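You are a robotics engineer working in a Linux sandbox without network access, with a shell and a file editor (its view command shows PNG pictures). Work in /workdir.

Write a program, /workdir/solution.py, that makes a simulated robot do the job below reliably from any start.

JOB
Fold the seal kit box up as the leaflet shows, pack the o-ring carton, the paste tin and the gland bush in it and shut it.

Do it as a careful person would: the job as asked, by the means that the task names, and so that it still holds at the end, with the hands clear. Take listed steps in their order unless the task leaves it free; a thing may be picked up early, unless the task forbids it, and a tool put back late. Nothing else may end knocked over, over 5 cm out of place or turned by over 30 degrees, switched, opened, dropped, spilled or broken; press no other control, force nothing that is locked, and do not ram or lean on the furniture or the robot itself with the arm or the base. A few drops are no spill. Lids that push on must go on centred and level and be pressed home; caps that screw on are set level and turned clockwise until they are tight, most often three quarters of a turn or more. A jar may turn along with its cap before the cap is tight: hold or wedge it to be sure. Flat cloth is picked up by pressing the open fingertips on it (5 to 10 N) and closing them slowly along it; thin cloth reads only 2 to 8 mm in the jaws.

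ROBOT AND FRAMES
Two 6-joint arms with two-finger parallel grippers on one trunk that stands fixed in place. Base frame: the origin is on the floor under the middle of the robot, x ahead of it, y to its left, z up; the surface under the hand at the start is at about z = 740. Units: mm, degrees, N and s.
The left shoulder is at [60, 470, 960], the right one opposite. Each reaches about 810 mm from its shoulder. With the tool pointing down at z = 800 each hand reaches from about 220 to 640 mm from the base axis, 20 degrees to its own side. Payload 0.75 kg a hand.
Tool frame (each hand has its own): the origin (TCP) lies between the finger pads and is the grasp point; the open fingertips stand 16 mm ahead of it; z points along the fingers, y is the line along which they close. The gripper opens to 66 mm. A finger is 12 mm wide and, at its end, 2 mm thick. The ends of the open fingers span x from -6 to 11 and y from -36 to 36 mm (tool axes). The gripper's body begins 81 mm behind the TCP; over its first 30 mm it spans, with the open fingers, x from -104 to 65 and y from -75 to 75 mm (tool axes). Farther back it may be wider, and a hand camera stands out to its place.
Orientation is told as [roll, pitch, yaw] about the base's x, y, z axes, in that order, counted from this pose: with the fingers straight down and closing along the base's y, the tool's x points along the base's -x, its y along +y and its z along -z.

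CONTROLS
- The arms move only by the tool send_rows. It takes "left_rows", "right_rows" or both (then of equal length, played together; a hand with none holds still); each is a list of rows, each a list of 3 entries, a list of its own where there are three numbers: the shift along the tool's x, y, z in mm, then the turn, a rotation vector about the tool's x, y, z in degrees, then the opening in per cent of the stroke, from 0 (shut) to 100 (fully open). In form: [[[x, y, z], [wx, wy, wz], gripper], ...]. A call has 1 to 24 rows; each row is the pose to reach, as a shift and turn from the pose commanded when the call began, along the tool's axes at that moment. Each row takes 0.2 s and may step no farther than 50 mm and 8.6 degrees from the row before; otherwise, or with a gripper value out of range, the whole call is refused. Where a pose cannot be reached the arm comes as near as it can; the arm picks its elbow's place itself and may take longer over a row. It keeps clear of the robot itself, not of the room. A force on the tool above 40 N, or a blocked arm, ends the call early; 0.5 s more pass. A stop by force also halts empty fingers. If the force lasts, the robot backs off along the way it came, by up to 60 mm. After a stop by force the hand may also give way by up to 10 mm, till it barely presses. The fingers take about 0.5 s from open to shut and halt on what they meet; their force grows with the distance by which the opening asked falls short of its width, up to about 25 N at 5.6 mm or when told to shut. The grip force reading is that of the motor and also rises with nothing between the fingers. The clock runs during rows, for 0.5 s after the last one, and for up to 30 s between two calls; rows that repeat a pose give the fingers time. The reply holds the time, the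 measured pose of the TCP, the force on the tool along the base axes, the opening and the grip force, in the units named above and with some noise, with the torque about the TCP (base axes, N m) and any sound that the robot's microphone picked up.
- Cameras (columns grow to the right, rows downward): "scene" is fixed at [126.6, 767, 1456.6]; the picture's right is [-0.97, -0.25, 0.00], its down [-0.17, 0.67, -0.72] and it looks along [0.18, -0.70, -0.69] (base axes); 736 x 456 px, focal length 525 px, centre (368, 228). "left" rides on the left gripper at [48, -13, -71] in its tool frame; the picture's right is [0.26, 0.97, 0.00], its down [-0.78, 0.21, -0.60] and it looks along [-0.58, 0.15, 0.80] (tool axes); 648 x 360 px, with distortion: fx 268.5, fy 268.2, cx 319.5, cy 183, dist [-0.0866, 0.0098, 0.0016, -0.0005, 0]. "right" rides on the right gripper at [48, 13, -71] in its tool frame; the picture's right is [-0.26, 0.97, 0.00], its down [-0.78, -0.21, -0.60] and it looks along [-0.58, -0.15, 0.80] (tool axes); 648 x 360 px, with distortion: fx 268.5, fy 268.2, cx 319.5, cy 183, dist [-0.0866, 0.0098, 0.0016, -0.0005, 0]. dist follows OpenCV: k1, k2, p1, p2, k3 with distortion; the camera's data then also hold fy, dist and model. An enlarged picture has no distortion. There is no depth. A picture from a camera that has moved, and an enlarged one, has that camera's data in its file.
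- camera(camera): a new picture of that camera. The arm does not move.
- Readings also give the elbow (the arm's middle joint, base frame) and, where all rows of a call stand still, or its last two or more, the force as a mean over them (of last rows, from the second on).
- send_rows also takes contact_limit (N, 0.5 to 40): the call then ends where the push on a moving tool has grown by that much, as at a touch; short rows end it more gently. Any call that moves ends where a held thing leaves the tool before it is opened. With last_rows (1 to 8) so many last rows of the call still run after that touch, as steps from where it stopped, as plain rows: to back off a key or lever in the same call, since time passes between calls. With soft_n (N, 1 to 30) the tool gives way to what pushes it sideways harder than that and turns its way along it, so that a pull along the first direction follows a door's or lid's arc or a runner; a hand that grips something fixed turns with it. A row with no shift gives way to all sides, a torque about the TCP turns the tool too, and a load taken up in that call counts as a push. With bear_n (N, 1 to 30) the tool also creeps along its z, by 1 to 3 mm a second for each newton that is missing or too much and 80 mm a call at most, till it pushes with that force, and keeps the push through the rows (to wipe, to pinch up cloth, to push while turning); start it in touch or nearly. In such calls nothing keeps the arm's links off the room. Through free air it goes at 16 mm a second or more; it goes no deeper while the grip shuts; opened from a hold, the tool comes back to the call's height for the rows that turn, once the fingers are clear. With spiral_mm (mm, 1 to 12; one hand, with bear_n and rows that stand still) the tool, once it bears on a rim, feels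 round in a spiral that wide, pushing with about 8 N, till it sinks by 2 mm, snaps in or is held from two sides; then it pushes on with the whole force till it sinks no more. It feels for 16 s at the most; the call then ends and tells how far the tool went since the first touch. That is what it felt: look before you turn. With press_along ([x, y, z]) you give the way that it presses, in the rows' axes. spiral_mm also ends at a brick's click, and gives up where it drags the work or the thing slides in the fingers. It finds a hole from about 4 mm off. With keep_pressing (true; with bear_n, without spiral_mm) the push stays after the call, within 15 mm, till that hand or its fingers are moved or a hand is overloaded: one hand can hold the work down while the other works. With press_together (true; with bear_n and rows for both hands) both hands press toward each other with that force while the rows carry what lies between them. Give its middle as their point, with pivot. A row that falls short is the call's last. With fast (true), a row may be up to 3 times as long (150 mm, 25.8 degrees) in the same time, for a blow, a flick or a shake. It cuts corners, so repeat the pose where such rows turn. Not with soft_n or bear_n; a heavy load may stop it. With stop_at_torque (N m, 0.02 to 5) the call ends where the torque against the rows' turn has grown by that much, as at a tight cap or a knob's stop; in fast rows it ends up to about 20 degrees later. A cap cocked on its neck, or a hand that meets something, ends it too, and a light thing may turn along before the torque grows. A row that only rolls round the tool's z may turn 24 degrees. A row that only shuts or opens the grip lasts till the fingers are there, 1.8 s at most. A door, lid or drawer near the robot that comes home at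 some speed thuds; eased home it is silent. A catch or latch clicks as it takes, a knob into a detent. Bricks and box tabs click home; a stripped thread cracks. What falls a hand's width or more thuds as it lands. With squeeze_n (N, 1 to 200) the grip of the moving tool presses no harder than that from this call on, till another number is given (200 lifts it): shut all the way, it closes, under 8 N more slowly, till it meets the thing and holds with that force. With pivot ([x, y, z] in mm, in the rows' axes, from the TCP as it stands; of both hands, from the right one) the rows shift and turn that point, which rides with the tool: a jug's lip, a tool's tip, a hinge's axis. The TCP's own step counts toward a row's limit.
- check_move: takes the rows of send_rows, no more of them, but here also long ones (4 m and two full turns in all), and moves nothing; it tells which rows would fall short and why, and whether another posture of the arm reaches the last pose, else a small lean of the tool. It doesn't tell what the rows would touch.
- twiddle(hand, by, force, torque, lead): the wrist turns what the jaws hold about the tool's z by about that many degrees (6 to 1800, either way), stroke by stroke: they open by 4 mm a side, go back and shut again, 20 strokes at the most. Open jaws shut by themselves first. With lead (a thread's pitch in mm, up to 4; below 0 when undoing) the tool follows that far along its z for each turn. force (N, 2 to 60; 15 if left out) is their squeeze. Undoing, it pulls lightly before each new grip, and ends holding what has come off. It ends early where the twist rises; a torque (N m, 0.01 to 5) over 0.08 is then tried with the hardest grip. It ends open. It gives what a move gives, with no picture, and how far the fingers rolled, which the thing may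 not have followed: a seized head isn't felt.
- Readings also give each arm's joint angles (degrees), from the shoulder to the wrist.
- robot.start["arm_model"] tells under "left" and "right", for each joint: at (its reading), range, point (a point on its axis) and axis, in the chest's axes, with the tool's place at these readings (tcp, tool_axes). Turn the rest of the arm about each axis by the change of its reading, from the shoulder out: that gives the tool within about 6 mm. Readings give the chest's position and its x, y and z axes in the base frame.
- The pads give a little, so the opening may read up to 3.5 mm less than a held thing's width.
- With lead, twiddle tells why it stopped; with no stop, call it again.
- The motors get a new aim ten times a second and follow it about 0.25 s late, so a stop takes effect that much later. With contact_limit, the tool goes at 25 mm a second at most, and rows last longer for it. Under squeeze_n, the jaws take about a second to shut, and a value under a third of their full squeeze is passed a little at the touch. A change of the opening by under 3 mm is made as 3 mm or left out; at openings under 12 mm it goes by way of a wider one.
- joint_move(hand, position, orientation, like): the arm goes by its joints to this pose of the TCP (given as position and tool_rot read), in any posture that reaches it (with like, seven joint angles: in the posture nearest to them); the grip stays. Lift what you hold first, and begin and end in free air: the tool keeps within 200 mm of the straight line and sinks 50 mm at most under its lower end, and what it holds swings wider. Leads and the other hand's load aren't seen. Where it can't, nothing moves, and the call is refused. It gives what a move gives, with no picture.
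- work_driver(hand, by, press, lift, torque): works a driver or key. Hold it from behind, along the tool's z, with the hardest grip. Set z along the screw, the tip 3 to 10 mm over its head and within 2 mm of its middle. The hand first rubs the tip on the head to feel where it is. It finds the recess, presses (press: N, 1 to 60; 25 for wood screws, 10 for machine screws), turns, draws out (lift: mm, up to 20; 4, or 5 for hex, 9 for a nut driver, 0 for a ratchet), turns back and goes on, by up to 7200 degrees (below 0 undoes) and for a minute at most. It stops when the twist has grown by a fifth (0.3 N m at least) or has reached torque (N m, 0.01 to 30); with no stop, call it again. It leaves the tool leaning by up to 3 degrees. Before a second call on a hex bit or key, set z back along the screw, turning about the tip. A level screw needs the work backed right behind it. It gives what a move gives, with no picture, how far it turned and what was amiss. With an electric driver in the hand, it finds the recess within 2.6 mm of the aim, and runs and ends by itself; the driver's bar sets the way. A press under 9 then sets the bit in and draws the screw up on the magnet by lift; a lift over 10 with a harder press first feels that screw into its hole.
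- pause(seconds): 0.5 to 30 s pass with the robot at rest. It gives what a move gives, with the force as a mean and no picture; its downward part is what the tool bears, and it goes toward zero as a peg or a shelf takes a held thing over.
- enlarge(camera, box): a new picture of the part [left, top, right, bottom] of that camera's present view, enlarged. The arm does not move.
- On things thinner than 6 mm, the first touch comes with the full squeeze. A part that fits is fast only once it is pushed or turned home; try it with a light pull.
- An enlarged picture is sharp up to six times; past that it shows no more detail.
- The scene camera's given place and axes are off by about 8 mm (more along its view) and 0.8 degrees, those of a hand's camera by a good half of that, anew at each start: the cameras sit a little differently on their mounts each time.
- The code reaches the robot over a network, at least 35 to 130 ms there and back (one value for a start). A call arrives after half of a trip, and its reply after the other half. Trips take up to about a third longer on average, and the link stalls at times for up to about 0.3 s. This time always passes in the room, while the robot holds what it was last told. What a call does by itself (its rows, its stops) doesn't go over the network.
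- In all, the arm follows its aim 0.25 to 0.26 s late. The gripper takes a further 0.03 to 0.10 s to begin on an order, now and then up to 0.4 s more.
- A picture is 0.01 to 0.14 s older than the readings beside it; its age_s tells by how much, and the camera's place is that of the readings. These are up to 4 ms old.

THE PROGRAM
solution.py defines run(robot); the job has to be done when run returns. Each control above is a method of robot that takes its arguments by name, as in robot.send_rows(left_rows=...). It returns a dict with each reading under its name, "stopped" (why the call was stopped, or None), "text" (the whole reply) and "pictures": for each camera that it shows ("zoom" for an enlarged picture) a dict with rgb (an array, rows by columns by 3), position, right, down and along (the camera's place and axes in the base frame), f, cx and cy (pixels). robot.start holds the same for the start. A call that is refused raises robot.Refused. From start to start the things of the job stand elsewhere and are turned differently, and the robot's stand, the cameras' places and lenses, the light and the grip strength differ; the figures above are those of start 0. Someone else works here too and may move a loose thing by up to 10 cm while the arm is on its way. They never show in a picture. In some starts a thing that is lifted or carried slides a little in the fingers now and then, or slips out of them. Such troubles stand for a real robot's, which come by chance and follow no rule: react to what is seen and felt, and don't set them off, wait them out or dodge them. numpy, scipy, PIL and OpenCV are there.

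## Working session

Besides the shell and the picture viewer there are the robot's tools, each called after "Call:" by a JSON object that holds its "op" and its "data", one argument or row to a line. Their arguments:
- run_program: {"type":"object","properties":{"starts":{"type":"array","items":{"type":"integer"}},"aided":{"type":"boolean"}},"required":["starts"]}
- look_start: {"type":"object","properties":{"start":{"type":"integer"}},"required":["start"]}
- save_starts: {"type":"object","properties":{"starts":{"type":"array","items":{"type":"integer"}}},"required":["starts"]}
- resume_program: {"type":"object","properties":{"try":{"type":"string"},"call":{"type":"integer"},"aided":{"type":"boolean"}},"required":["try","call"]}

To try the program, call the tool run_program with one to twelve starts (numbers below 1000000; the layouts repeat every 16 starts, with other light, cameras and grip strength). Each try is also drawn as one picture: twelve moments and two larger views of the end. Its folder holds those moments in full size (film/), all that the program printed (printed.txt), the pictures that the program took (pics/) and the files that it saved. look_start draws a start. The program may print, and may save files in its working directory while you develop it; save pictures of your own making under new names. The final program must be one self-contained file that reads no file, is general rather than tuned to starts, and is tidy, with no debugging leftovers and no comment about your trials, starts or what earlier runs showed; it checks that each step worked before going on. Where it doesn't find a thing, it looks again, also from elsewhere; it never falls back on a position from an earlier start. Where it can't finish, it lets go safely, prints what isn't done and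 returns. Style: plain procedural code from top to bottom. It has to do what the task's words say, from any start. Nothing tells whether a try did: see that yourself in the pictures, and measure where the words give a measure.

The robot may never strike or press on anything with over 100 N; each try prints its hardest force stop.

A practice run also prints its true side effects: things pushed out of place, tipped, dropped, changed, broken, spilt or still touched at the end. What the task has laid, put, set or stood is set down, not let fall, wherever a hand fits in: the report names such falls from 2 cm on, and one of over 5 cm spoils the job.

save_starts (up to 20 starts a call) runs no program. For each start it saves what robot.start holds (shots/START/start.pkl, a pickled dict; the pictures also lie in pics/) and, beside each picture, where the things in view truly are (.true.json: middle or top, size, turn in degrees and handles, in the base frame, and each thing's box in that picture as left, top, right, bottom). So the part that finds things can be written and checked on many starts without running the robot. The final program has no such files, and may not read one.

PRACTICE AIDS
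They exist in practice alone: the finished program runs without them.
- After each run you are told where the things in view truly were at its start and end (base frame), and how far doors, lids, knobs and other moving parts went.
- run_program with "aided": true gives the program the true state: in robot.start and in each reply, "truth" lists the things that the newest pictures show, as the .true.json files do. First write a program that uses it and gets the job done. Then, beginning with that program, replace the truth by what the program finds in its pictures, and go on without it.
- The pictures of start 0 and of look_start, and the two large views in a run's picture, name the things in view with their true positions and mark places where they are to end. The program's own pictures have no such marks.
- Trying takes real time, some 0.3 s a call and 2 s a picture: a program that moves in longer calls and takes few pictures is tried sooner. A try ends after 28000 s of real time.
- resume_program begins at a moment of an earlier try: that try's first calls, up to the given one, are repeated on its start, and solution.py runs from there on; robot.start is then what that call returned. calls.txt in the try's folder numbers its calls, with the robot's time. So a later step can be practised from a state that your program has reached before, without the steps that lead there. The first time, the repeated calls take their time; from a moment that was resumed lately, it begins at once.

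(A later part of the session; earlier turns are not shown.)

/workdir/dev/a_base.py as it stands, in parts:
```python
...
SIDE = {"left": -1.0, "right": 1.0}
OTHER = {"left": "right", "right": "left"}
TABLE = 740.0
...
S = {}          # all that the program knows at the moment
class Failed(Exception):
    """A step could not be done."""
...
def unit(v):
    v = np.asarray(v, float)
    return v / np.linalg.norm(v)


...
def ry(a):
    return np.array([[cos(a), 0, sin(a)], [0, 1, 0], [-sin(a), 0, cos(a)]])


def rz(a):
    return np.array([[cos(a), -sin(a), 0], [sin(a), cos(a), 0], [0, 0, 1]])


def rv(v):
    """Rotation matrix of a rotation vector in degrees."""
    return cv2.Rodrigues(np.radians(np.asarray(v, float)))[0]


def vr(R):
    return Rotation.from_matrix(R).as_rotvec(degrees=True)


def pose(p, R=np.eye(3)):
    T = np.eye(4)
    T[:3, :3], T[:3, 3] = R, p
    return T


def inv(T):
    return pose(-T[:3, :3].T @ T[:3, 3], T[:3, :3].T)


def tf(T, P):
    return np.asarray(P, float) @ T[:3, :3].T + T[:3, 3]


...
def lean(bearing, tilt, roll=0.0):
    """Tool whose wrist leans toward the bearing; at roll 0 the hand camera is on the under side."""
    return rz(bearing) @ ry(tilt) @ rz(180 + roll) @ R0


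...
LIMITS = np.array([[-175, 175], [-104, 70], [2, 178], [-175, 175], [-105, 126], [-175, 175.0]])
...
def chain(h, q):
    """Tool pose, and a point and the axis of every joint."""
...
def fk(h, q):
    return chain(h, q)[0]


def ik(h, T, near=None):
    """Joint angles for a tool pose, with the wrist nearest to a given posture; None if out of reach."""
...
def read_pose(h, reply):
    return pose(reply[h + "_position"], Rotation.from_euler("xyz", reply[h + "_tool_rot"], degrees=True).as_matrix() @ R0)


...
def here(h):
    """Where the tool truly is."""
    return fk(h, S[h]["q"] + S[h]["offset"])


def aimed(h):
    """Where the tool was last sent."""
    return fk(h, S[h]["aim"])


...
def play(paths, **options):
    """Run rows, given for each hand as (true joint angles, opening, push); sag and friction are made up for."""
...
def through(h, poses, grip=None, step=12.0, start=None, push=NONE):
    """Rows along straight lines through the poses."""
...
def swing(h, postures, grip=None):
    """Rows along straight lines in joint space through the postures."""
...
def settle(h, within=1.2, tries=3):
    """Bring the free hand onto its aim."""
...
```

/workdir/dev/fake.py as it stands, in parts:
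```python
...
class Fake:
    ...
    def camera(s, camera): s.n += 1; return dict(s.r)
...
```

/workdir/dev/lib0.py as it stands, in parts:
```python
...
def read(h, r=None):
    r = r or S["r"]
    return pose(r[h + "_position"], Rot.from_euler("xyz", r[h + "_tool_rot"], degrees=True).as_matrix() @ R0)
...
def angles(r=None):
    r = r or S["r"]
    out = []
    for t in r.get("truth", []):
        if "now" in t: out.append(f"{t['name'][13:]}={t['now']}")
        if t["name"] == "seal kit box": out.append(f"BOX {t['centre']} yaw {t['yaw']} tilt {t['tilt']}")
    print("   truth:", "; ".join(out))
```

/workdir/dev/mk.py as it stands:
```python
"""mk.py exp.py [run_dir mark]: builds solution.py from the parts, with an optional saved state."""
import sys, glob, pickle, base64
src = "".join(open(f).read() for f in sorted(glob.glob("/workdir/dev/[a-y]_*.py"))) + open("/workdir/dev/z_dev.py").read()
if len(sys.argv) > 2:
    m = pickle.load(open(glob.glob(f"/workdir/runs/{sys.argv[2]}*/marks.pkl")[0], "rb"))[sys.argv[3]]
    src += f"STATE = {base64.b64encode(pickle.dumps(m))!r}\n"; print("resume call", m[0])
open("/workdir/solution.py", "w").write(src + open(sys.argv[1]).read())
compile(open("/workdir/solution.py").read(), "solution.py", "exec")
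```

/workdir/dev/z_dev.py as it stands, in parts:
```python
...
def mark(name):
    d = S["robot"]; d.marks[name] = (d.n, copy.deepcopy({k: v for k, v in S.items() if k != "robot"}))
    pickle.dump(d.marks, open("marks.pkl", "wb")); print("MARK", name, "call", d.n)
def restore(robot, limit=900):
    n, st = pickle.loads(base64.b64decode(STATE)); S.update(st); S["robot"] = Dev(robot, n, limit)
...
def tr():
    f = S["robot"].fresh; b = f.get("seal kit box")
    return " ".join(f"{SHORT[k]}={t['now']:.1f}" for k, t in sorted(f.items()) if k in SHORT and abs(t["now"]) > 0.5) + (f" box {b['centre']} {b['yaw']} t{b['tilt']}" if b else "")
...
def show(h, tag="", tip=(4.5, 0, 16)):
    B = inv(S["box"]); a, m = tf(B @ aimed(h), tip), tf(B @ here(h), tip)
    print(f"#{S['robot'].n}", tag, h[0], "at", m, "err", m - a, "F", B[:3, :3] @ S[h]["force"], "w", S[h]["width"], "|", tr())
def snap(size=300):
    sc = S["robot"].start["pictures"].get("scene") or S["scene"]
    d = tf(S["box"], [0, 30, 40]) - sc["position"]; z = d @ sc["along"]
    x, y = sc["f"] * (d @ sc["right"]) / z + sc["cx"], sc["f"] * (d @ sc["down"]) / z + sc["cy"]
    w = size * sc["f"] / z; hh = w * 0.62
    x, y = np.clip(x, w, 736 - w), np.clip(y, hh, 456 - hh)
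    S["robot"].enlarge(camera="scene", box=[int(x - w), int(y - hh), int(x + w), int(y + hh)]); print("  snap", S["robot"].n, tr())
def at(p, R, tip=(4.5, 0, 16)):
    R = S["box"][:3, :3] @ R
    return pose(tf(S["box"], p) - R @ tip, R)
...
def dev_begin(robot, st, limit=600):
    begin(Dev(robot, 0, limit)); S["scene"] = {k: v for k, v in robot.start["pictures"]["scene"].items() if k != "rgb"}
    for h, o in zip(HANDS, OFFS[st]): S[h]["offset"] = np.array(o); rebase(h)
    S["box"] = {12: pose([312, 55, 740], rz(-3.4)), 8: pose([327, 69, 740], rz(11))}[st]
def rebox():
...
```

Call:
{"op": "run_program", "data": {
  "starts": [12],
  "aided": true
}}

```text
start 12: the program ran to its end; ended at 45 s after 34 calls; force stops 0; side effects: none; picture: runs/025_start12/film.png
truly, at the start (base frame, mm): seal kit box middle [312.0, 55.0, 741.0], turned -3.0 degrees; o-ring carton middle [492.0, -113.0, 750.0], turned -86.0 degrees; seal kit box inside top [312.0, 57.0, 743.0], turned -3.0 degrees; paste tin middle [343.0, -240.0, 749.0], turned -52.0 degrees; gland bush middle [261.0, -166.0, 750.0], turned -93.0 degrees; jack ram middle [432.0, -407.0, 820.0], turned -90.0 degrees; seal kit box inner wall middle [302.0, -109.0, 741.0], turned to -0.0 degrees (shut 90.0, open 0.0); seal kit box wall top middle [304.0, -81.0, 741.0], turned to -0.0 degrees (shut 90.0, open 0.0); wiper ring middle [344.0, -409.0, 769.0], turned -90.0 degrees; seal kit box right front ear middle [417.0, -58.0, 741.0], turned to -0.0 degrees (shut 90.0, open 0.0); seal kit box front wall middle [306.0, -52.0, 741.0], turned to -0.0 degrees (shut 90.0, open 0.0); seal kit box left side middle [200.0, 62.0, 741.0], turned to -0.0 degrees (shut 90.0, open 0.0);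 seal kit box back wall middle [318.0, 162.0, 741.0], turned to -0.0 degrees (shut 90.0, open 0.0); oil tank middle [512.0, -417.0, 808.0], turned -90.0 degrees; seal kit box left front ear middle [194.0, -46.0, 741.0], turned to -0.0 degrees (shut 90.0, open 0.0); seal kit box left back ear middle [206.0, 168.0, 741.0], turned to 0.0 degrees (shut 90.0, open 0.0)
truly, at the end (base frame, mm): seal kit box middle [296.0, 58.0, 742.0], turned -3.0 degrees; o-ring carton middle [492.0, -113.0, 750.0], turned -86.0 degrees; seal kit box inside top [296.0, 60.0, 743.0], turned -3.0 degrees; paste tin middle [343.0, -240.0, 749.0], turned -52.0 degrees; gland bush middle [261.0, -166.0, 750.0], turned -93.0 degrees; seal kit box right side middle [408.0, 53.0, 748.0], turned to 14.5 degrees (shut 90.0, open 0.0); seal kit box right back ear middle [412.0, 160.0, 748.0], turned to 0.0 degrees (shut 90.0, open 0.0); seal kit box right front ear middle [402.0, -54.0, 748.0], turned to 0.0 degrees (shut 90.0, open 0.0); seal kit box back wall middle [301.0, 165.0, 742.0], turned to -0.0 degrees (shut 90.0, open 0.0); seal kit box front wall middle [291.0, -49.0, 742.0], turned to 0.2 degrees (shut 90.0, open 0.0); seal kit box right lid wing middle [408.0, 266.0, 742.0], turned to 0.0 degrees (shut 90.0, open 0.0); seal kit box wall top middle [290.0, -78.0, 742.0], turned to 0.0 degrees (shut 90.0, open 0.0); seal kit box lid middle [306.0, 267.0, 741.0], turned to 0.0 degrees (shut 90.0, open 0.0); seal kit box inner wall middle [289.0, -106.0, 742.0], turned to 0.0 degrees (shut 90.0, open 0.0); seal kit box left side middle [184.0, 63.0, 742.0], turned to -0.0 degrees (shut 90.0, open 0.0); seal kit box left back ear middle [190.0, 170.0, 742.0], turned to 0.0 degrees (shut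 90.0, open 0.0)
truly, parts that move: seal kit box inner wall turns from 90 (shut) to 0 (open) degrees: -0 at the start, -0 to -0 on the way, 0 at the end; seal kit box wall top turns from 90 (shut) to 0 (open) degrees: -0 at the start, -0 to -0 on the way, 0 at the end; seal kit box right front ear turns from 90 (shut) to 0 (open) degrees: -0 at the start, -0 to -0 on the way, 0 at the end; seal kit box front wall turns from 90 (shut) to 0 (open) degrees: -0 at the start, -0 to 0.2 on the way, 0.2 at the end; seal kit box left side turns from 90 (shut) to 0 (open) degrees: -0 at the start, -0 to -0 on the way, -0 at the end; seal kit box back wall turns from 90 (shut) to 0 (open) degrees: -0 at the start, -0 to -0 on the way, -0 at the end; seal kit box left front ear turns from 90 (shut) to 0 (open) degrees: -0 at the start, -0 to -0 on the way, -0 at the end; seal kit box left back ear turns from 90 (shut) to 0 (open) degrees: 0 at the start, 0 to 0 on the way, 0 at the end
1.6  5.4] out [52.9  1.6  2.9] w 54.0 g 9.7 F [-0.5  1.6 15.6]  box [313.0, 55.0, 741.0] -3.0 t0
9 t=5 pw=53.7 in [-1.1  1.9  5.1] out [52.2  2.  10.4] w 53.6 g 9.8 F [ 7.8 -5.6 14.4] far=9.2 box [313.0, 55.0, 741.0] -3.0 t0
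10 t=14 pw=53.3 in [-1.2  2.2  5.5] out [50.4  2.4 18.4] w 53.2 g 9.7 F [ 6.  -4.2 16.3] far=18.1 box [313.0, 55.0, 741.0] -3.0 t0
11 t=22 pw=52.9 in [2.  2.9 5.5] out [40.7  3.2 21.5] w 41.9 g 0.1 F [ 5.1 -3.9 12.6] far=6.6 box [311.0, 55.0, 741.0] -3.0 t0
12 open in [-3.9  1.7 11.9] out [61.8  1.6 14.8] w 65.7 g 0.0 F [-7.1  6.8  2.1] far=6.6 box [304.0, 57.0, 742.0] -3.0 t0
MARK c0 call 12
16 over in [-10.   -0.5  11. ] out [55.6 -0.4  8. ] w 65.7 g 0.0 F [ 5.  -4.   0.3] far=6.6 box [304.0, 57.0, 742.0] -3.0 t0
17 press in [-10.7   0.4   5.4] out [54.7  0.4  2.5] w 65.5 g 0.1 F [-5.9  6.  24.9] far=6.6 box [304.0, 57.0, 741.0] -3.0 t0
18 squeeze in [-9.8  0.3  5.3] out [44.1  0.2  2.7] w 54.0 g 10.1 F [-1.6  0.4 21. ] far=6.7 box [305.0, 57.0, 741.0] -3.0 t0
19 t=5 pw=53.5 in [-10.2   0.4   5.2] out [43.1  0.2 10.3] w 53.6 g 9.3 F [ 4.7 -3.9 17.8] far=15.8 box [305.0, 57.0, 741.0] -3.0 t0
20 t=14 pw=52.8 in [-10.1   0.6   5.6] out [41.4  0.4 18.2] w 53.0 g 9.9 F [ 4.2 -4.  16.9] far=24.9 box [305.0, 57.0, 741.0] -3.0 t0
21 t=22 pw=52.0 in [-5.3  0.8  5.8] out [39.   0.9 24.2] w 48.0 g 8.4 F [ 6.5 -3.6 11.8] far=32.2 box [305.0, 57.0, 741.0] -3.0 t0
22 open in [-9.2  1.  11.4] out [56.6  0.8 14. ] w 65.9 g 0.0 F [-7.4  6.9  1. ] far=11.7 box [300.0, 59.0, 742.0] -3.0 t0
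MARK c1 call 22
26 over in [-12.9   1.5  12.2] out [53.   1.5  9. ] w 65.9 g 0.0 F [ 3.1 -2.8  0.6] far=11.7 box [300.0, 59.0, 742.0] -3.0 t0
27 press in [-12.7   3.2   5.4] out [52.3  3.4  2.4] w 65.0 g 0.1 F [-3.6  3.4 26.3] far=11.7 box [300.0, 59.0, 741.0] -3.0 t0
28 squeeze in [-8.5  3.   5.3] out [46.4  3.2  2.6] w 54.9 g 4.3 F [ 1.   0.6 27.4] far=11.7 box [304.0, 58.0, 741.0] -3.0 t0
29 t=5 pw=54.1 in [-8.4  3.3  5.2] out [41.5  3.4 10.3] w 50.1 g 9.6 F [ 6.  -3.3 16.8] far=21.5 box [304.0, 58.0, 741.0] -3.0 t0
30 t=14 pw=52.9 in [-8.6  3.4  5.6] out [39.6  3.7 17.5] w 49.7 g 9.5 F [ 5.8 -3.7 15.6] far=30.1 box [304.0, 58.0, 741.0] -3.0 t0
31 t=22 pw=51.4 in [-6.7  3.6  5.8] out [36.8  4.3 23.3] w 46.9 g 9.7 F [ 7.2 -3.8 13.8] far=37.5 box [304.0, 58.0, 741.0] -2.0 t0
32 open in [-14.8  -0.7  10.7] out [50.9 -0.6 12.9] w 65.8 g 0.1 F [-6.5  6.4  2.2] far=14.5 box [296.0, 58.0, 742.0] -3.0 t0
MARK c2 call 32
  snap 34 far=14.5 box [296.0, 58.0, 742.0] -3.0 t0
```

```bash
cd /workdir; cat > dev/x13.py <<'EOF'
def run(robot):
    restore(robot); h = "left"; v = 30; L = 52.0
    S["box"] = pose([296, 58, 740], rz(-3.2)); K = S["box"] @ pose([86.5, v, 1.5])
    S["robot"].camera(camera=h)
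    ang = lambda: S["robot"].truth.get("right side", {"now": 0})["now"]
    def sh(t):
        T = inv(K) @ here(h); w = S[h]["width"] / 2
        print(S["robot"].n, t, "out", tf(T, [4.5, w, 16]), "F", K[:3, :3].T @ S[h]["force"], tr())
    def T_(a, phi, under=7.0, r=L):
        R = lean(0, phi - a, 90); p = ry(-a) @ [r, 0, -1.5]
        return K @ pose(p - R @ [4.5, 33, 16 - under], R)
    RH = lean(-90, 35, 90); tip = (4.5, 0, 17)
    play({"right": swing("right", [ik("right", at([-10, -115, 60], RH, tip))], 0), h: through(h, [pose([0, 0, 30]) @ aimed(h)], 100)})
    play({"right": through("right", [at([-10, -115, 10], RH, tip)])}); settle("right")
    play({"right": through("right", [at([-10, -115, 4], RH, tip)], push=[0, 0, -3]) + through("right", [at([-10, -115, 4], RH, tip)], push=[0, 0, -18])[-1:] * 2}); show("right", "hold", tip)
    a0 = ang()
    play({h: through(h, [pose([12, 0, 40]) @ T_(a0, 40), pose([12, 0, 0]) @ T_(a0, 40)])}); settle(h); sh("beside")
    play({h: through(h, [T_(a0, 40)])}); sh("touch"); mark("touch")
    for peak in (45, 60, 75, 90):
        ph = lambda a: 40 + (a - 15) * 0.55
        play({h: through(h, [T_(a, ph(a)) for a in np.arange(ang(), peak + 1, 5)], step=6)}); sh(f"peak {peak}")
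        top = ang()
        for back in (10, 20, 30, 40):
            play({h: through(h, [T_(top - back, ph(top - back))], step=6)}); sh(f"  back {back}")
            if ang() > top - back + 6: break
    mark("end"); S["robot"].camera(camera=h); snap()
EOF
python3 dev/mk.py dev/x13.py 025 c2 && timeout 60 python3 dev/fake.py 12 | tail -3
```

```text
resume call 32
UNREACHABLE right [262.3 -61.1 806.6] [ 56.3  23.8 118.2  62.6  19.4 177.5]
UNREACHABLE right [262.3 -61.1 806.6] [ 56.3  23.8 118.2  62.6  19.4 177.5]
#37 hold r at [ -10. -115.    4.] err [-0. -0.  0.] F [-1.1 -0.4 -0.3] w 0.0 |  box [312.0, 55.0, 741.0] -3.0 t0Traceback (most recent call last):
  File "/workdir/dev/fake.py", line 30, in <module>
    f = Fake(); ns["run"](f); print("calls", f.n)
                ~~~~~~~~~^^^
  File "solution.py", line 342, in run
    play({h: through(h, [pose([12, 0, 40]) @ T_(a0, 40), pose([12, 0, 0]) @ T_(a0, 40)])}); settle(h); sh("beside")
             ~~~~~~~^^^^^^^^^^^^^^^^^^^^^^^^^^^^^^^^^^^^^^^^^^^^^^^^^^^^^^^^^^^^^^^^^^^^
  File "solution.py", line 243, in through
    raise Failed(f"the {h} hand cannot reach where it has to go")
Failed: the left hand cannot reach where it has to go
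```

Call:
{"op": "resume_program", "data": {
  "try": "025_start12",
  "call": 32,
  "aided": true
}}

```text
start 12: the program crashed; ended at 79 s after 19 calls; force stops 0; side effects: kit box right side is still touched; picture: runs/026_start12/film.png
truly, at the start (base frame, mm): seal kit box middle [312.0, 55.0, 741.0], turned -3.0 degrees; o-ring carton middle [492.0, -113.0, 750.0], turned -86.0 degrees; seal kit box inside top [312.0, 57.0, 743.0], turned -3.0 degrees; paste tin middle [343.0, -240.0, 749.0], turned -52.0 degrees; gland bush middle [261.0, -166.0, 750.0], turned -93.0 degrees; jack ram middle [432.0, -407.0, 820.0], turned -90.0 degrees; seal kit box inner wall middle [302.0, -109.0, 741.0], turned to -0.0 degrees (shut 90.0, open 0.0); seal kit box wall top middle [304.0, -81.0, 741.0], turned to -0.0 degrees (shut 90.0, open 0.0); wiper ring middle [344.0, -409.0, 769.0], turned -90.0 degrees; seal kit box right front ear middle [417.0, -58.0, 741.0], turned to -0.0 degrees (shut 90.0, open 0.0); seal kit box front wall middle [306.0, -52.0, 741.0], turned to -0.0 degrees (shut 90.0, open 0.0); seal kit box left side middle [200.0, 62.0, 741.0], turned to -0.0 degrees (shut 90.0, open 0.0); seal kit box back wall middle [318.0, 162.0, 741.0], turned to -0.0 degrees (shut 90.0, open 0.0); oil tank middle [512.0, -417.0, 808.0], turned -90.0 degrees; seal kit box left front ear middle [194.0, -46.0, 741.0], turned to -0.0 degrees (shut 90.0, open 0.0); seal kit box left back ear middle [206.0, 168.0, 741.0], turned to 0.0 degrees (shut 90.0, open 0.0)
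truly, at the end (base frame, mm): seal kit box middle [294.0, 59.0, 750.0], turned -4.0 degrees; o-ring carton middle [492.0, -113.0, 750.0], turned -86.0 degrees; seal kit box inside top [294.0, 61.0, 752.0], turned -4.0 degrees; paste tin middle [343.0, -240.0, 749.0], turned -52.0 degrees; gland bush middle [261.0, -166.0, 750.0], turned -93.0 degrees; seal kit box wall top middle [285.0, -77.0, 750.0], turned to 0.0 degrees (shut 90.0, open 0.0); seal kit box front wall middle [287.0, -48.0, 750.0], turned to 0.0 degrees (shut 90.0, open 0.0); seal kit box right side middle [406.0, 52.0, 742.0], turned to 6.2 degrees (shut 90.0, open 0.0); seal kit box inner wall middle [284.0, -105.0, 750.0], turned to 0.0 degrees (shut 90.0, open 0.0); seal kit box right back ear middle [412.0, 158.0, 742.0], turned to 0.0 degrees (shut 90.0, open 0.0); seal kit box left front ear middle [176.0, -41.0, 761.0], turned to -0.1 degrees (shut 90.0, open 0.0); seal kit box right front ear middle [399.0, -55.0, 742.0], turned to 0.0 degrees (shut 90.0, open 0.0); seal kit box back wall middle [301.0, 166.0, 751.0], turned to 1.9 degrees (shut 90.0, open 0.0); seal kit box left side middle [183.0, 66.0, 761.0], turned to -0.0 degrees (shut 90.0, open 0.0); seal kit box right lid wing middle [409.0, 265.0, 744.0], turned to 0.6 degrees (shut 90.0, open 0.0); seal kit box lid middle [308.0, 268.0, 754.0], turned to 0.0 degrees (shut 90.0, open 0.0)
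truly, parts that move: seal kit box inner wall turns from 90 (shut) to 0 (open) degrees: -0 at the start, -0 to -0 on the way, 0 at the end; seal kit box wall top turns from 90 (shut) to 0 (open) degrees: -0 at the start, -0 to -0 on the way, 0 at the end; seal kit box right front ear turns from 90 (shut) to 0 (open) degrees: -0 at the start, -0 to -0 on the way, 0 at the end; seal kit box front wall turns from 90 (shut) to 0 (open) degrees: -0 at the start, -0 to 0.2 on the way, 0 at the end; seal kit box left side turns from 90 (shut) to 0 (open) degrees: -0 at the start, -0 to -0 on the way, -0 at the end; seal kit box back wall turns from 90 (shut) to 0 (open) degrees: -0 at the start, -0 to 1.9 on the way, 1.9 at the end; seal kit box left front ear turns from 90 (shut) to 0 (open) degrees: -0 at the start, -0.1 to -0 on the way, -0.1 at the end; seal kit box left back ear turns from 90 (shut) to 0 (open) degrees: 0 at the start, 0 to 0 on the way, 0 at the end
#40 hold r at [ -12.9 -117.6   18.4] err [-2.9 -2.6 14.4] F [-2.  -3.4  4. ] w 0.0 | far=14.5 box [296.0, 58.0, 742.0] -3.0 t0
44 beside out [59.8  1.2  5.5] F [-7.7  7.   0. ] far=14.5 box [296.0, 58.0, 742.0] -3.0 t0
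45 touch out [48.9 -0.3  5.4] F [ 13.2 -10.7  -4.3] far=14.5 box [296.0, 58.0, 742.0] -3.0 t0
MARK touch call 45
46 peak 45 out [37.8 -0.7 29.6] F [ 9.2 -7.6 -3.4] far=14.5 box [293.0, 58.0, 742.0] -3.0 t0
47   back 10 out [49.1 -0.9  4.1] F [-12.5  10.2   2.5] far=11.2 box [293.0, 58.0, 742.0] -3.0 t0
48 peak 60 out [28.5 -0.2 38.1] F [ 6.9 -7.3 -3.1] far=12.7 box [291.0, 58.0, 742.0] -3.0 t0
49   back 10 out [48.5  0.8  3.5] F [-11.2   9.1   2. ] far=11.5 box [291.0, 58.0, 742.0] -3.0 t0
50 peak 75 out [15.2 -0.  45.4] F [ 7.4 -6.1 -2.7] far=11.7 box [291.0, 58.0, 742.0] -3.0 t0
51   back 10 out [46.  -2.3  5.4] F [-13.    8.4   3.9] back=1.9 farW=0.6 far=6.2 box [294.0, 59.0, 750.0] -4.0 t6
Traceback (most recent call last):
  File "solution.py", line 349, in run
    play({h: through(h, [T_(top - back, ph(top - back))], step=6)}); sh(f"  back {back}")
             ~~~~~~~^^^^^^^^^^^^^^^^^^^^^^^^^^^^^^^^^^^^^^^^^^^^^
  File "solution.py", line 243, in through
    raise Failed(f"the {h} hand cannot reach where it has to go")
<run_path>.Failed: the left hand cannot reach where it has to go
```

```bash
cd /workdir; cat > dev/x14.py <<'EOF'
def run(robot):
    dev_begin(robot, 12); h = "left"; T0 = read_pose(h, robot.start); first = True
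    for name, R in (("rail", lean(0, 0, 90)), ("d405", lean(0, 0, 0)), ("cube", lean(0, 0, 180)), ("rail20", lean(180, 20, 90)), ("cube20", lean(180, 20, 180))):
        for z in (745, 765, 790, 815, 850):
            xs = 330 - 8.0 * np.arange(23)
            Ts = [pose([350, 150, 900], R)] + [pose([x, 150, z], R) for x in xs]
            rows = [[(inv(T0) @ T)[:3, 3].tolist(), vr((inv(T0) @ T)[:3, :3]).tolist(), 100] for T in Ts]
            r = robot.check_move(left_rows=rows)
            if first: print(r.keys(), r["text"]); first = False
            print(name, z, r["text"][:330].replace("\n", " | "))
EOF
python3 dev/mk.py dev/x14.py
```

```text
(no output)
```

Call:
{"op": "run_program", "data": {
  "starts": [12],
  "aided": true
}}

```text
start 12: the program ran to its end; ended at 3 s after 25 calls; force stops 0; side effects: none; picture: runs/027_start12/film.png
truly, at the start (base frame, mm): seal kit box middle [312.0, 55.0, 741.0], turned -3.0 degrees; o-ring carton middle [492.0, -113.0, 750.0], turned -86.0 degrees; seal kit box inside top [312.0, 57.0, 743.0], turned -3.0 degrees; paste tin middle [343.0, -240.0, 749.0], turned -52.0 degrees; gland bush middle [261.0, -166.0, 750.0], turned -93.0 degrees; jack ram middle [432.0, -407.0, 820.0], turned -90.0 degrees; seal kit box inner wall middle [302.0, -109.0, 741.0], turned to -0.0 degrees (shut 90.0, open 0.0); seal kit box wall top middle [304.0, -81.0, 741.0], turned to -0.0 degrees (shut 90.0, open 0.0); wiper ring middle [344.0, -409.0, 769.0], turned -90.0 degrees; seal kit box right front ear middle [417.0, -58.0, 741.0], turned to -0.0 degrees (shut 90.0, open 0.0); seal kit box front wall middle [306.0, -52.0, 741.0], turned to -0.0 degrees (shut 90.0, open 0.0); seal kit box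 left side middle [200.0, 62.0, 741.0], turned to -0.0 degrees (shut 90.0, open 0.0); seal kit box back wall middle [318.0, 162.0, 741.0], turned to -0.0 degrees (shut 90.0, open 0.0); oil tank middle [512.0, -417.0, 808.0], turned -90.0 degrees; seal kit box left front ear middle [194.0, -46.0, 741.0], turned to -0.0 degrees (shut 90.0, open 0.0); seal kit box left back ear middle [206.0, 168.0, 741.0], turned to 0.0 degrees (shut 90.0, open 0.0)
truly, at the end (base frame, mm): seal kit box middle [312.0, 55.0, 741.0], turned -3.0 degrees; o-ring carton middle [492.0, -113.0, 750.0], turned -86.0 degrees; seal kit box inside top [312.0, 57.0, 743.0], turned -3.0 degrees; paste tin middle [343.0, -240.0, 749.0], turned -52.0 degrees; gland bush middle [261.0, -166.0, 750.0], turned -93.0 degrees; jack ram middle [432.0, -407.0, 820.0], turned -90.0 degrees; seal kit box inner wall middle [302.0, -109.0, 741.0], turned to -0.0 degrees (shut 90.0, open 0.0); seal kit box wall top middle [304.0, -81.0, 741.0], turned to -0.0 degrees (shut 90.0, open 0.0); wiper ring middle [344.0, -409.0, 769.0], turned -90.0 degrees; seal kit box right front ear middle [417.0, -58.0, 741.0], turned to -0.0 degrees (shut 90.0, open 0.0); seal kit box front wall middle [306.0, -52.0, 741.0], turned to -0.0 degrees (shut 90.0, open 0.0); seal kit box left side middle [200.0, 62.0, 741.0], turned to -0.0 degrees (shut 90.0, open 0.0); seal kit box back wall middle [318.0, 162.0, 741.0], turned to -0.0 degrees (shut 90.0, open 0.0); oil tank middle [512.0, -417.0, 808.0], turned -90.0 degrees; seal kit box left front ear middle [194.0, -46.0, 741.0], turned to -0.0 degrees (shut 90.0, open 0.0); seal kit box left back ear middle [206.0, 168.0, 741.0], turned to 0.0 degrees (shut 90.0, open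 0.0)
truly, parts that move: seal kit box inner wall turns from 90 (shut) to 0 (open) degrees: -0 at the start, -0 to -0 on the way, -0 at the end; seal kit box wall top turns from 90 (shut) to 0 (open) degrees: -0 at the start, -0 to -0 on the way, -0 at the end; seal kit box right front ear turns from 90 (shut) to 0 (open) degrees: -0 at the start, -0 to -0 on the way, -0 at the end; seal kit box front wall turns from 90 (shut) to 0 (open) degrees: -0 at the start, -0 to -0 on the way, -0 at the end; seal kit box left side turns from 90 (shut) to 0 (open) degrees: -0 at the start, -0 to -0 on the way, -0 at the end; seal kit box back wall turns from 90 (shut) to 0 (open) degrees: -0 at the start, -0 to -0 on the way, -0 at the end; seal kit box left front ear turns from 90 (shut) to 0 (open) degrees: -0 at the start, -0 to -0 on the way, -0 at the end; seal kit box left back ear turns from 90 (shut) to 0 (open) degrees: 0 at the start, 0 to 0 on the way, 0 at the end
 clear posture reaches the last pose from here)
cube 815 left hand would fall short: row 20, 21, 22, 23, 24 (row 20: the arm would meet the robot's body; short by 4.0 mm and 0.0 degrees; no clear posture reaches the last pose from here)
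cube 850 every row is in reach
rail20 745 left hand would fall short: row 2, 3, 4, 5, 6, 7, 8, 9, 10, 11, 12, 13, 14, 15, 16, 17, 18, 19, 20, 21, 22, 23, 24 (row 2: joint 6 at its end (1 is at the shoulder); short by 11.0 mm and 1.0 degrees; no clear posture reaches the last pose from here)
rail20 765 left hand would fall short: row 4, 5, 6, 7, 8, 9, 10, 11, 12, 13, 14, 15, 16, 17, 18, 19, 20, 21, 22, 23, 24 (row 4: joint 6 at its end (1 is at the shoulder); short by 9.0 mm and 1.0 degrees; no clear posture reaches the last pose from here)
rail20 790 left hand would fall short: row 6, 7, 8, 9, 10, 11, 12, 13, 14, 15, 16, 17, 18, 19, 20, 21, 22, 23, 24 (row 6: joint 6 at its end (1 is at the shoulder); short by 9.0 mm and 1.0 degrees; no clear posture reaches the last pose from here)
rail20 815 left hand would fall short: row 9, 10, 11, 12, 13, 14, 15, 16, 17, 18, 19, 20, 21, 22, 23, 24 (row 9: joint 6 at its end (1 is at the shoulder); short by 11.0 mm and 1.0 degrees; no clear posture reaches the last pose from here)
rail20 850 left hand would fall short: row 12, 13, 14, 15, 16, 17, 18, 19, 20, 21, 22, 23, 24 (row 12: joint 6 at its end (1 is at the shoulder); short by 10.0 mm and 1.0 degrees; no clear posture reaches the last pose from here; it does with the tool turned by [0.0, 15.0, 0.0] degrees about the base axes)
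cube20 745 left hand would fall short: row 4, 5, 6, 7, 8, 9, 10, 11, 12, 13, 14, 15, 16, 17, 18, 19, 20, 21, 22, 23, 24 (row 4: the arm would meet the robot's body; short by 8.0 mm and 0.0 degrees; no clear posture reaches the last pose from here)
cube20 765 left hand would fall short: row 5, 6, 7, 8, 9, 10, 11, 12, 13, 14, 15, 16, 17, 18, 19, 20, 21, 22, 23, 24 (row 5: the arm would meet the robot's body; short by 7.0 mm and 0.0 degrees; no clear posture reaches the last pose from here)
cube20 790 left hand would fall short: row 17, 18, 19, 20, 21, 22, 23, 24 (row 17: the arm would meet the robot's body; short by 8.0 mm and 0.0 degrees; no clear posture reaches the last pose from here)
cube20 815 left hand would fall short: row 20, 21, 22, 23, 24 (row 20: the arm would meet the robot's body; short by 11.0 mm and 0.0 degrees; no clear posture reaches the last pose from here)
cube20 850 every row is in reach
```

```bash
cd /workdir; cut -c1-420 runs/027_start12/printed.txt | head -40
```

```text
dict_keys(['stopped', 'text', 'left hand would fall short', 'truth', 'pictures']) left hand would fall short: row 13, 14, 15, 16, 17, 18, 19, 20, 21, 22, 23, 24 (row 13: the arm would meet the robot's body; short by 9.0 mm and 0.0 degrees; no clear posture reaches the last pose from here)
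rail 745 left hand would fall short: row 13, 14, 15, 16, 17, 18, 19, 20, 21, 22, 23, 24 (row 13: the arm would meet the robot's body; short by 9.0 mm and 0.0 degrees; no clear posture reaches the last pose from here)
rail 765 left hand would fall short: row 15, 16, 17, 18, 19, 20, 21, 22, 23, 24 (row 15: the arm would meet the robot's body; short by 9.0 mm and 0.0 degrees; no clear posture reaches the last pose from here)
rail 790 left hand would fall short: row 15, 16, 17, 18, 19, 20, 21, 22, 23, 24 (row 15: the arm would meet the robot's body; short by 6.0 mm and 0.0 degrees; no clear posture reaches the last pose from here)
rail 815 left hand would fall short: row 16, 17, 18, 19, 20, 21, 22, 23, 24 (row 16: the arm would meet the robot's body; short by 5.0 mm and 0.0 degrees; no clear posture reaches the last pose from here)
rail 850 every row is in reach
d405 745 left hand would fall short: row 19, 20, 21, 22, 23, 24 (row 19: the arm would meet the robot's body; short by 8.0 mm and 0.0 degrees; no clear posture reaches the last pose from here)
d405 765 left hand would fall short: row 19, 20, 21, 22, 23, 24 (row 19: the arm would meet the robot's body; short by 8.0 mm and 0.0 degrees; no clear posture reaches the last pose from here)
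d405 790 left hand would fall short: row 20, 21, 22, 23, 24 (row 20: the arm would meet the robot's body; short by 11.0 mm and 0.0 degrees; no clear posture reaches the last pose from here)
d405 815 left hand would fall short: row 21, 22, 23, 24 (row 21: the arm would meet the robot's body; short by 10.0 mm and 0.0 degrees; no clear posture reaches the last pose from here)
d405 850 every row is in reach
cube 745 left hand would fall short: row 14, 15, 16, 17, 18, 19, 20, 21, 22, 23, 24 (row 14: the arm would meet the robot's body; short by 5.0 mm and 0.0 degrees; no clear posture reaches the last pose from here)
cube 765 left hand would fall short: row 19, 20, 21, 22, 23, 24 (row 19: the arm would meet the robot's body; short by 9.0 mm and 0.0 degrees; no clear posture reaches the last pose from here)
cube 790 left hand would fall short: row 19, 20, 21, 22, 23, 24 (row 19: the arm would meet the robot's body; short by 3.0 mm and 0.0 degrees; no clear posture reaches the last pose from here)
cube 815 left hand would fall short: row 20, 21, 22, 23, 24 (row 20: the arm would meet the robot's body; short by 4.0 mm and 0.0 degrees; no clear posture reaches the last pose from here)
cube 850 every row is in reach
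rail20 745 left hand would fall short: row 2, 3, 4, 5, 6, 7, 8, 9, 10, 11, 12, 13, 14, 15, 16, 17, 18, 19, 20, 21, 22, 23, 24 (row 2: joint 6 at its end (1 is at the shoulder); short by 11.0 mm and 1.0 degrees; no clear posture reaches the last pose from here)
rail20 765 left hand would fall short: row 4, 5, 6, 7, 8, 9, 10, 11, 12, 13, 14, 15, 16, 17, 18, 19, 20, 21, 22, 23, 24 (row 4: joint 6 at its end (1 is at the shoulder); short by 9.0 mm and 1.0 degrees; no clear posture reaches the last pose from here)
rail20 790 left hand would fall short: row 6, 7, 8, 9, 10, 11, 12, 13, 14, 15, 16, 17, 18, 19, 20, 21, 22, 23, 24 (row 6: joint 6 at its end (1 is at the shoulder); short by 9.0 mm and 1.0 degrees; no clear posture reaches the last pose from here)
rail20 815 left hand would fall short: row 9, 10, 11, 12, 13, 14, 15, 16, 17, 18, 19, 20, 21, 22, 23, 24 (row 9: joint 6 at its end (1 is at the shoulder); short by 11.0 mm and 1.0 degrees; no clear posture reaches the last pose from here)
rail20 850 left hand would fall short: row 12, 13, 14, 15, 16, 17, 18, 19, 20, 21, 22, 23, 24 (row 12: joint 6 at its end (1 is at the shoulder); short by 10.0 mm and 1.0 degrees; no clear posture reaches the last pose from here; it does with the tool turned by [0.0, 15.0, 0.0] degrees about the base axes)
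cube20 745 left hand would fall short: row 4, 5, 6, 7, 8, 9, 10, 11, 12, 13, 14, 15, 16, 17, 18, 19, 20, 21, 22, 23, 24 (row 4: the arm would meet the robot's body; short by 8.0 mm and 0.0 degrees; no clear posture reaches the last pose from here)
cube20 765 left hand would fall short: row 5, 6, 7, 8, 9, 10, 11, 12, 13, 14, 15, 16, 17, 18, 19, 20, 21, 22, 23, 24 (row 5: the arm would meet the robot's body; short by 7.0 mm and 0.0 degrees; no clear posture reaches the last pose from here)
cube20 790 left hand would fall short: row 17, 18, 19, 20, 21, 22, 23, 24 (row 17: the arm would meet the robot's body; short by 8.0 mm and 0.0 degrees; no clear posture reaches the last pose from here)
cube20 815 left hand would fall short: row 20, 21, 22, 23, 24 (row 20: the arm would meet the robot's body; short by 11.0 mm and 0.0 degrees; no clear posture reaches the last pose from here)
cube20 850 every row is in reach
```

```bash
cd /workdir; cat > dev/b_room.py <<'EOF'


# ---------------------------------------------------------------- keeping clear

def block(lo, hi, T=np.eye(4), spacing=30.0):
    """A cuboid: the inverse of its pose, its half sizes and points along its edges."""
    lo, hi = np.minimum(lo, hi).astype(float), np.maximum(lo, hi).astype(float)
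    ticks = [np.linspace(a, b, int(np.ceil((b - a) / spacing)) + 1) for a, b in zip(lo, hi)]
    grid = np.stack(np.meshgrid(*ticks), -1).reshape(-1, 3)
    edge = ((grid == lo) | (grid == hi)).sum(1) >= 2
    return inv(T @ pose((lo + hi) / 2))[None], (hi - lo)[None] / 2, tf(T, grid[edge])


def join(*shapes):
    return tuple(np.concatenate(part) for part in zip(*shapes))


def moved(T, shape):
    return shape[0] @ inv(T), shape[1], tf(T, shape[2])


def distance(points, shape):
    """Least distance of the points from the shape; below zero if one lies inside."""
    d = np.abs(points @ shape[0][:, :3, :3].transpose(0, 2, 1) + shape[0][:, None, :3, 3]) - shape[1][:, None]
    deepest = np.maximum(np.maximum(d[..., 0], d[..., 1]), d[..., 2]).min()
    d = np.maximum(d, 0)
    return deepest if deepest < 0 else np.sqrt(np.einsum("ijk,ijk->ij", d, d).min())


def gap(a, b):
    return min(distance(a[2], b), distance(b[2], a))


PALM = join(block([-20, -77, -100], [28, 77, -73]), block([-33, -33, -135], [33, 33, -100]),
            block([-107, -27, -141], [-33, 27, -103]), block([28, -25, -92], [70, 25, -70]),
            block([-42, -42, -240], [42, 42, -135], spacing=55))
FINGER = join(block([-24, 0, -73], [32, 27, -40]), block([-13, 0, -40], [22, 20, -15]),
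              block([-5, 0, -15], [14, 11, 3]), block([-1, 0, 3], [10, 5, 16]))
FOREARM = block([30, -38, -38], [300, 38, 38], spacing=45)
PLATFORM = block([-300, -700, 700], [170, 700, 833], spacing=2000)


def hand_shape(width):
    mirror = pose([9, -width / 2, 0], rz(180))
    return join(PALM, moved(pose([0, width / 2, 0]), FINGER), moved(mirror, FINGER))


def arm_shape(h, q, hand):
    T, points, axes = chain(h, q)
    along = unit(points[3] - points[2])
    forearm = pose(points[2], np.column_stack([along, axes[2], np.cross(along, axes[2])]))
    return join(moved(T, hand), moved(forearm, FOREARM))


def other_arm(h):
    o = OTHER[h]
    return arm_shape(o, S[o]["aim"], hand_shape(S[o]["width"]))


def joint_room(h, q):
    """Degrees left to the nearest end of a joint, to a straight wrist or to a straight elbow."""
    q = q - S[h]["offset"]
    return min((q - LIMITS[:, 0]).min(), (LIMITS[:, 1] - q).min(), q[4] - 10, q[2] - 18)


def room(h, q, hand, things=()):
    """Millimetres by which an arm keeps clear of the robot, the furniture and other things, beyond a margin."""
    arm = arm_shape(h, q, hand)
    as_read = tf(fk(h, q - S[h]["offset"]), hand[2])
    least = min(distance(as_read, PLATFORM) - 8, distance(arm[2], PLATFORM) - 5, arm[2][:len(PALM[2]), 2].min() - TABLE - 10)
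    for shape, margin in (*S["fixtures"], *things):
        least = min(least, gap(arm, shape) - margin)
    return least


def postures(h, poses, width, things=()):
    """Joint angles for a run of poses; None if one is out of reach or not clear."""
    qs = [ik(h, T) for T in poses]
    if any(q is None or joint_room(h, q) < 3 for q in qs) or any(np.abs(a - b).max() > 120 for a, b in zip(qs, qs[1:])):
        return None
    hand = hand_shape(width)
    return qs if all(room(h, q, hand, things) >= 0 for q in qs) else None


def route(h, goal, hand, things):
    """Postures by which the arm gets to the goal without touching anything."""
    start = S[h]["aim"]
    ends = [min(0.0, room(h, q, hand, things)) - 1.5 for q in (start, goal)]

    def free(a, b):
        n = int(np.abs((b - a) * [8, 8, 7, 3, 4, 2]).max() / 14) + 2
        least = min(ends[0] if a is start else 0, ends[1] if b is goal else 0)
        order = sorted(np.arange(1, n) / n, key=lambda s: (s * 4) % 1)
        return all(room(h, a + (b - a) * s, hand, things) >= least for s in order)

    def ways_out(q):
        T = fk(h, q)
        toward = unit(np.r_[[60, -470 * SIDE[h]] - T[:2, 3], 0])
        shifts = [d * v for d in (35, 70, 120, 180) for v in ([0, 0, 1.0], -T[:3, 2], [0, 0, 1] + 0.6 * toward) @ np.eye(3)]
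        found = [ik(h, pose(shift) @ T) for shift in shifts]
        return [w for w in found if w is not None and joint_room(h, w) > 2 and room(h, w, hand, things) >= 0]

    if free(start, goal):
        return [goal]
    outs = [start] + [w for w in ways_out(start) if free(start, w)]
    ins = [goal] + [w for w in ways_out(goal) if free(w, goal)]
    for _, a, b in sorted(((i + j, a, b) for i, a in enumerate(outs) for j, b in enumerate(ins)), key=lambda t: t[0])[1:]:
        if free(a, b):
            return [w for w in (a, b) if w is not start and w is not goal] + [goal]
    rng = np.random.default_rng(0)
    for _ in range(150):
        a, b = outs[rng.integers(len(outs))], ins[rng.integers(len(ins))]
        via = (a + b) / 2 + [0, -15, -15, 0, 0, 0] + rng.normal(0, [15, 15, 20, 20, 20, 30])
        if joint_room(h, via) > 2 and room(h, via, hand, things) >= 0 and free(a, via) and free(via, b):
            return [w for w in (a, via, b) if w is not start and w is not goal] + [goal]
    raise Failed(f"the {h} hand finds no free way")


def go(h, goal, grip=None, things=None):
    """Move an arm through free air to a posture."""
    grip = S[h]["grip"] if grip is None else grip
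    things = surroundings(h) if things is None else things
    way = route(h, goal, hand_shape(max(S[h]["width"], grip * 0.66)), things)
    if not play({h: swing(h, way, grip)}):
        raise Failed(f"the {h} hand met something on its way")
EOF
cat > dev/c_box.py <<'EOF'


# ---------------------------------------------------------------- the box
# Its frame: the middle of the floor's under side; x (u) away from the robot, y (v) toward the lid.

def both_halves(half):
    return half + [(-u, v) for u, v in half[::-1]]


def make_panels():
    """For each panel: the panel that it hangs on, a point and the axis of its crease, and its outline."""
    panels = {"floor": (None, (0, 0), (1, 0), both_halves([(86.5, -81.5), (86.5, 81.6)])),
              "front": ("floor", (0, -81.5), (-1, 0), both_halves([(88.4, -132.5), (88.4, -85), (86.5, -81.5)])),
              "top": ("front", (0, -132.5), (-1, 0), both_halves([(83.8, -139.4), (84, -132.5)])),
              "inner": ("top", (0, -139.4), (-1, 0), both_halves([(80.2, -190.6), (83.8, -139.4)])),
              "back": ("floor", (0, 81.6), (1, 0), both_halves([(86.3, 81.6), (86.3, 132.4)])),
              "lid": ("back", (0, 132.4), (1, 0), both_halves([(82.3, 132.4), (82.3, 286)])),
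              "flap": ("lid", (0, 286), (1, 0), both_halves([(76.9, 286), (65.4, 328.8)]))}
    for name, s in (("far", 1), ("near", -1)):
        for key, parent, point, axis, outline in (
                (name, "floor", (86.5 * s, 0), (0, -s), [(86.5, -79.5), (137.5, -79.5), (137.5, 79.5), (86.5, 79.5)]),
                (name + " front ear", name, (0, -78.3), (-1, 0), [(89.7, -140), (125.2, -140), (135.6, -119.5), (135.6, -78.3), (89.7, -78.3)]),
                (name + " back ear", name, (0, 78.3), (1, 0), [(89.7, 78.3), (135.5, 78.3), (135.5, 116.5), (125.2, 136.6), (89.7, 136.6)]),
                (name + " wing", "lid", (81.6 * s, 0), (0, -s),
                 [(81.6, 139.4), (91, 141), (98.6, 146.2), (107, 155), (115, 168), (124.6, 186.4), (124.6, 262.2), (81.6, 280)])):
            panels[key] = (parent, point, axis, [(s * u, v) for u, v in outline[::s]])
    return panels


PANELS = make_panels()
CARD = 3.0
SLABS = {k: block([*np.min(p[3], 0), 0], [*np.max(p[3], 0), CARD]) for k, p in PANELS.items()}


def panel_poses(box, angles):
    poses = {None: box}
    for key, (parent, point, axis, _) in PANELS.items():
        R, p = rv(np.r_[axis, 0] * angles.get(key, 0.0)), np.r_[point, CARD / 2]
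        poses[key] = poses[parent] @ pose(p - R @ p, R)
    return poses


def box_shape(without=()):
    poses = panel_poses(S["box"], S["angles"])
    return join(*[moved(poses[k], SLABS[k]) for k in PANELS if k not in without])


def surroundings(h, without=()):
    """All that a hand has to keep clear of, with a margin for each."""
    return [(other_arm(h), 15), (box_shape(without), 10)]
EOF
python3 - <<'EOF'
import re
s=open('/workdir/dev/z_dev.py').read()
s=s.replace('''    S["box"] = {12:''','''    S["fixtures"], S["angles"] = [], {}
    S["box"] = {12:''')
s+='''LONG = {"left side": "near", "right side": "far", "left front ear": "near front ear", "right front ear": "far front ear", "left back ear": "near back ear", "right back ear": "far back ear", "front wall": "front", "wall top": "top", "inner wall": "inner", "back wall": "back", "lid": "lid", "lid flap": "flap", "left lid wing": "near wing", "right lid wing": "far wing"}
def sync():
    """Takes box pose and angles from the truth."""
    t = S["robot"].fresh; S.setdefault("fixtures", []); S.setdefault("angles", {})
    for k, n in LONG.items():
        if k in t: S["angles"][n] = t[k]["now"]
    if "seal kit box" in t:
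        b = t["seal kit box"]; S["box"] = pose([*b["centre"][:2], 740], rz(b["yaw"]))
def ang(k): sync(); return S["angles"].get(k, 0.0)
def pick(h, runs, width, things=None):
    for r in runs:
        qs = postures(h, r, width, [(other_arm(h), 15)] if things is None else things)
        if qs: return qs
    raise Failed("no pose")
'''
open('/workdir/dev/z_dev.py','w').write(s)
EOF
cat > dev/x13.py <<'EOF'
def run(robot):
    restore(robot); h = "left"; v = 30; L = 52.0
    S["robot"].camera(camera=h); S["fixtures"] = []; S["angles"] = {"far": 14.5}
    S["box"] = pose([296, 58, 740], rz(-3.2)); K = S["box"] @ pose([86.5, v, 1.5])
    A = lambda: S["robot"].fresh.get("right side", {"now": 14.5})["now"]
    def sh(t):
        T = inv(K) @ here(h); w = S[h]["width"] / 2
        print(S["robot"].n, t, "out", tf(T, [4.5, w, 16]), "F", K[:3, :3].T @ S[h]["force"], tr())
    def T_(a, phi, under=10.0, r=L - 1):
        R = lean(0, phi - a, 90); p = ry(-a) @ [r, 0, -1.5]
        return K @ pose(p - R @ [4.5, 33, 16 - under], R)
    tip = (4.5, 0, 17)
    play({h: through(h, [pose([0, 0, 30]) @ aimed(h)], 100)})
    qs = pick("right", [[at([20, -125, z], lean(-90, t, r), tip) for z in (30, 4)] for t in (25, 15, 35) for r in (90, -90, 0, 180)], 0)
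    print(qs)
    go("right", qs[0], 0); T = fk("right", qs[1])
    play({"right": through("right", [pose([0, 0, 6]) @ T])}); settle("right")
    play({"right": [(qs[1], 0, np.array([0, 0, -f])) for f in (3, 10, 18, 18)]}); show("right", "hold", tip)
    a0 = A()
    play({h: through(h, [pose([12, 0, 40]) @ T_(a0, 40), pose([12, 0, 0]) @ T_(a0, 40)])}); settle(h); sh("beside")
    play({h: through(h, [T_(a0, 40)], push=[-3, 0, 0])}); sh("touch"); mark("touch")
    ph = lambda a: 40 + (a - 15) * 0.55
    now = a0
    for peak in (30, 45, 60, 75, 90, 105):
        play({h: through(h, [T_(a, ph(a)) for a in np.arange(now + 5, peak + 1, 5)], step=6, push=[-3, 0, 0])}); sh(f"peak {peak}"); now = peak
        if A() < peak - 25: break
        for back in (10, 20, 30, 40):
            now = peak - back
            if now < 15: now = 15
            play({h: through(h, [T_(now, ph(now))], step=6)}); sh(f"  back {back}")
            if A() > now + 6 or now == 15: break
    mark("end"); S["robot"].camera(camera=h); snap()
EOF
python3 dev/mk.py dev/x13.py 025 c2 && time timeout 60 python3 dev/fake.py 12 | tail -12
```

```text
resume call 32
[array([  52.4,   28.8,  110.6,   36.2,   23.8, -155.7]), array([  52.4,   32.6,  110.5,   42. ,   20.9, -161.9])]
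#38 hold r at [  20. -125.    4.] err [-0. -0. -0.] F [-1.1 -0.4 -0.3] w 0.0 |  box [312.0, 55.0, 741.0] -3.0 t0
39 beside out [57.4  0.7  2.3] F [0.3 0.5 0.3]  box [312.0, 55.0, 741.0] -3.0 t0
40 touch out [45.4  0.   2.3] F [0.3 0.5 0.3]  box [312.0, 55.0, 741.0] -3.0 t0
MARK touch call 40
41 peak 30 out [42.  -0.  14.3] F [0.3 0.5 0.3]  box [312.0, 55.0, 741.0] -3.0 t0
42   back 10 out [44.6 -0.   6.8] F [0.3 0.5 0.3]  box [312.0, 55.0, 741.0] -3.0 t0
43   back 20 out [45.4 -0.   2.7] F [0.3 0.5 0.3]  box [312.0, 55.0, 741.0] -3.0 t0
44 peak 45 out [35.1  0.  25.2] F [0.3 0.5 0.3]  box [312.0, 55.0, 741.0] -3.0 t0
MARK end call 44
  snap 46  box [312.0, 55.0, 741.0] -3.0 t0
calls 14
real	0m0.560s
user	0m0.623s
sys	0m0.081s
```

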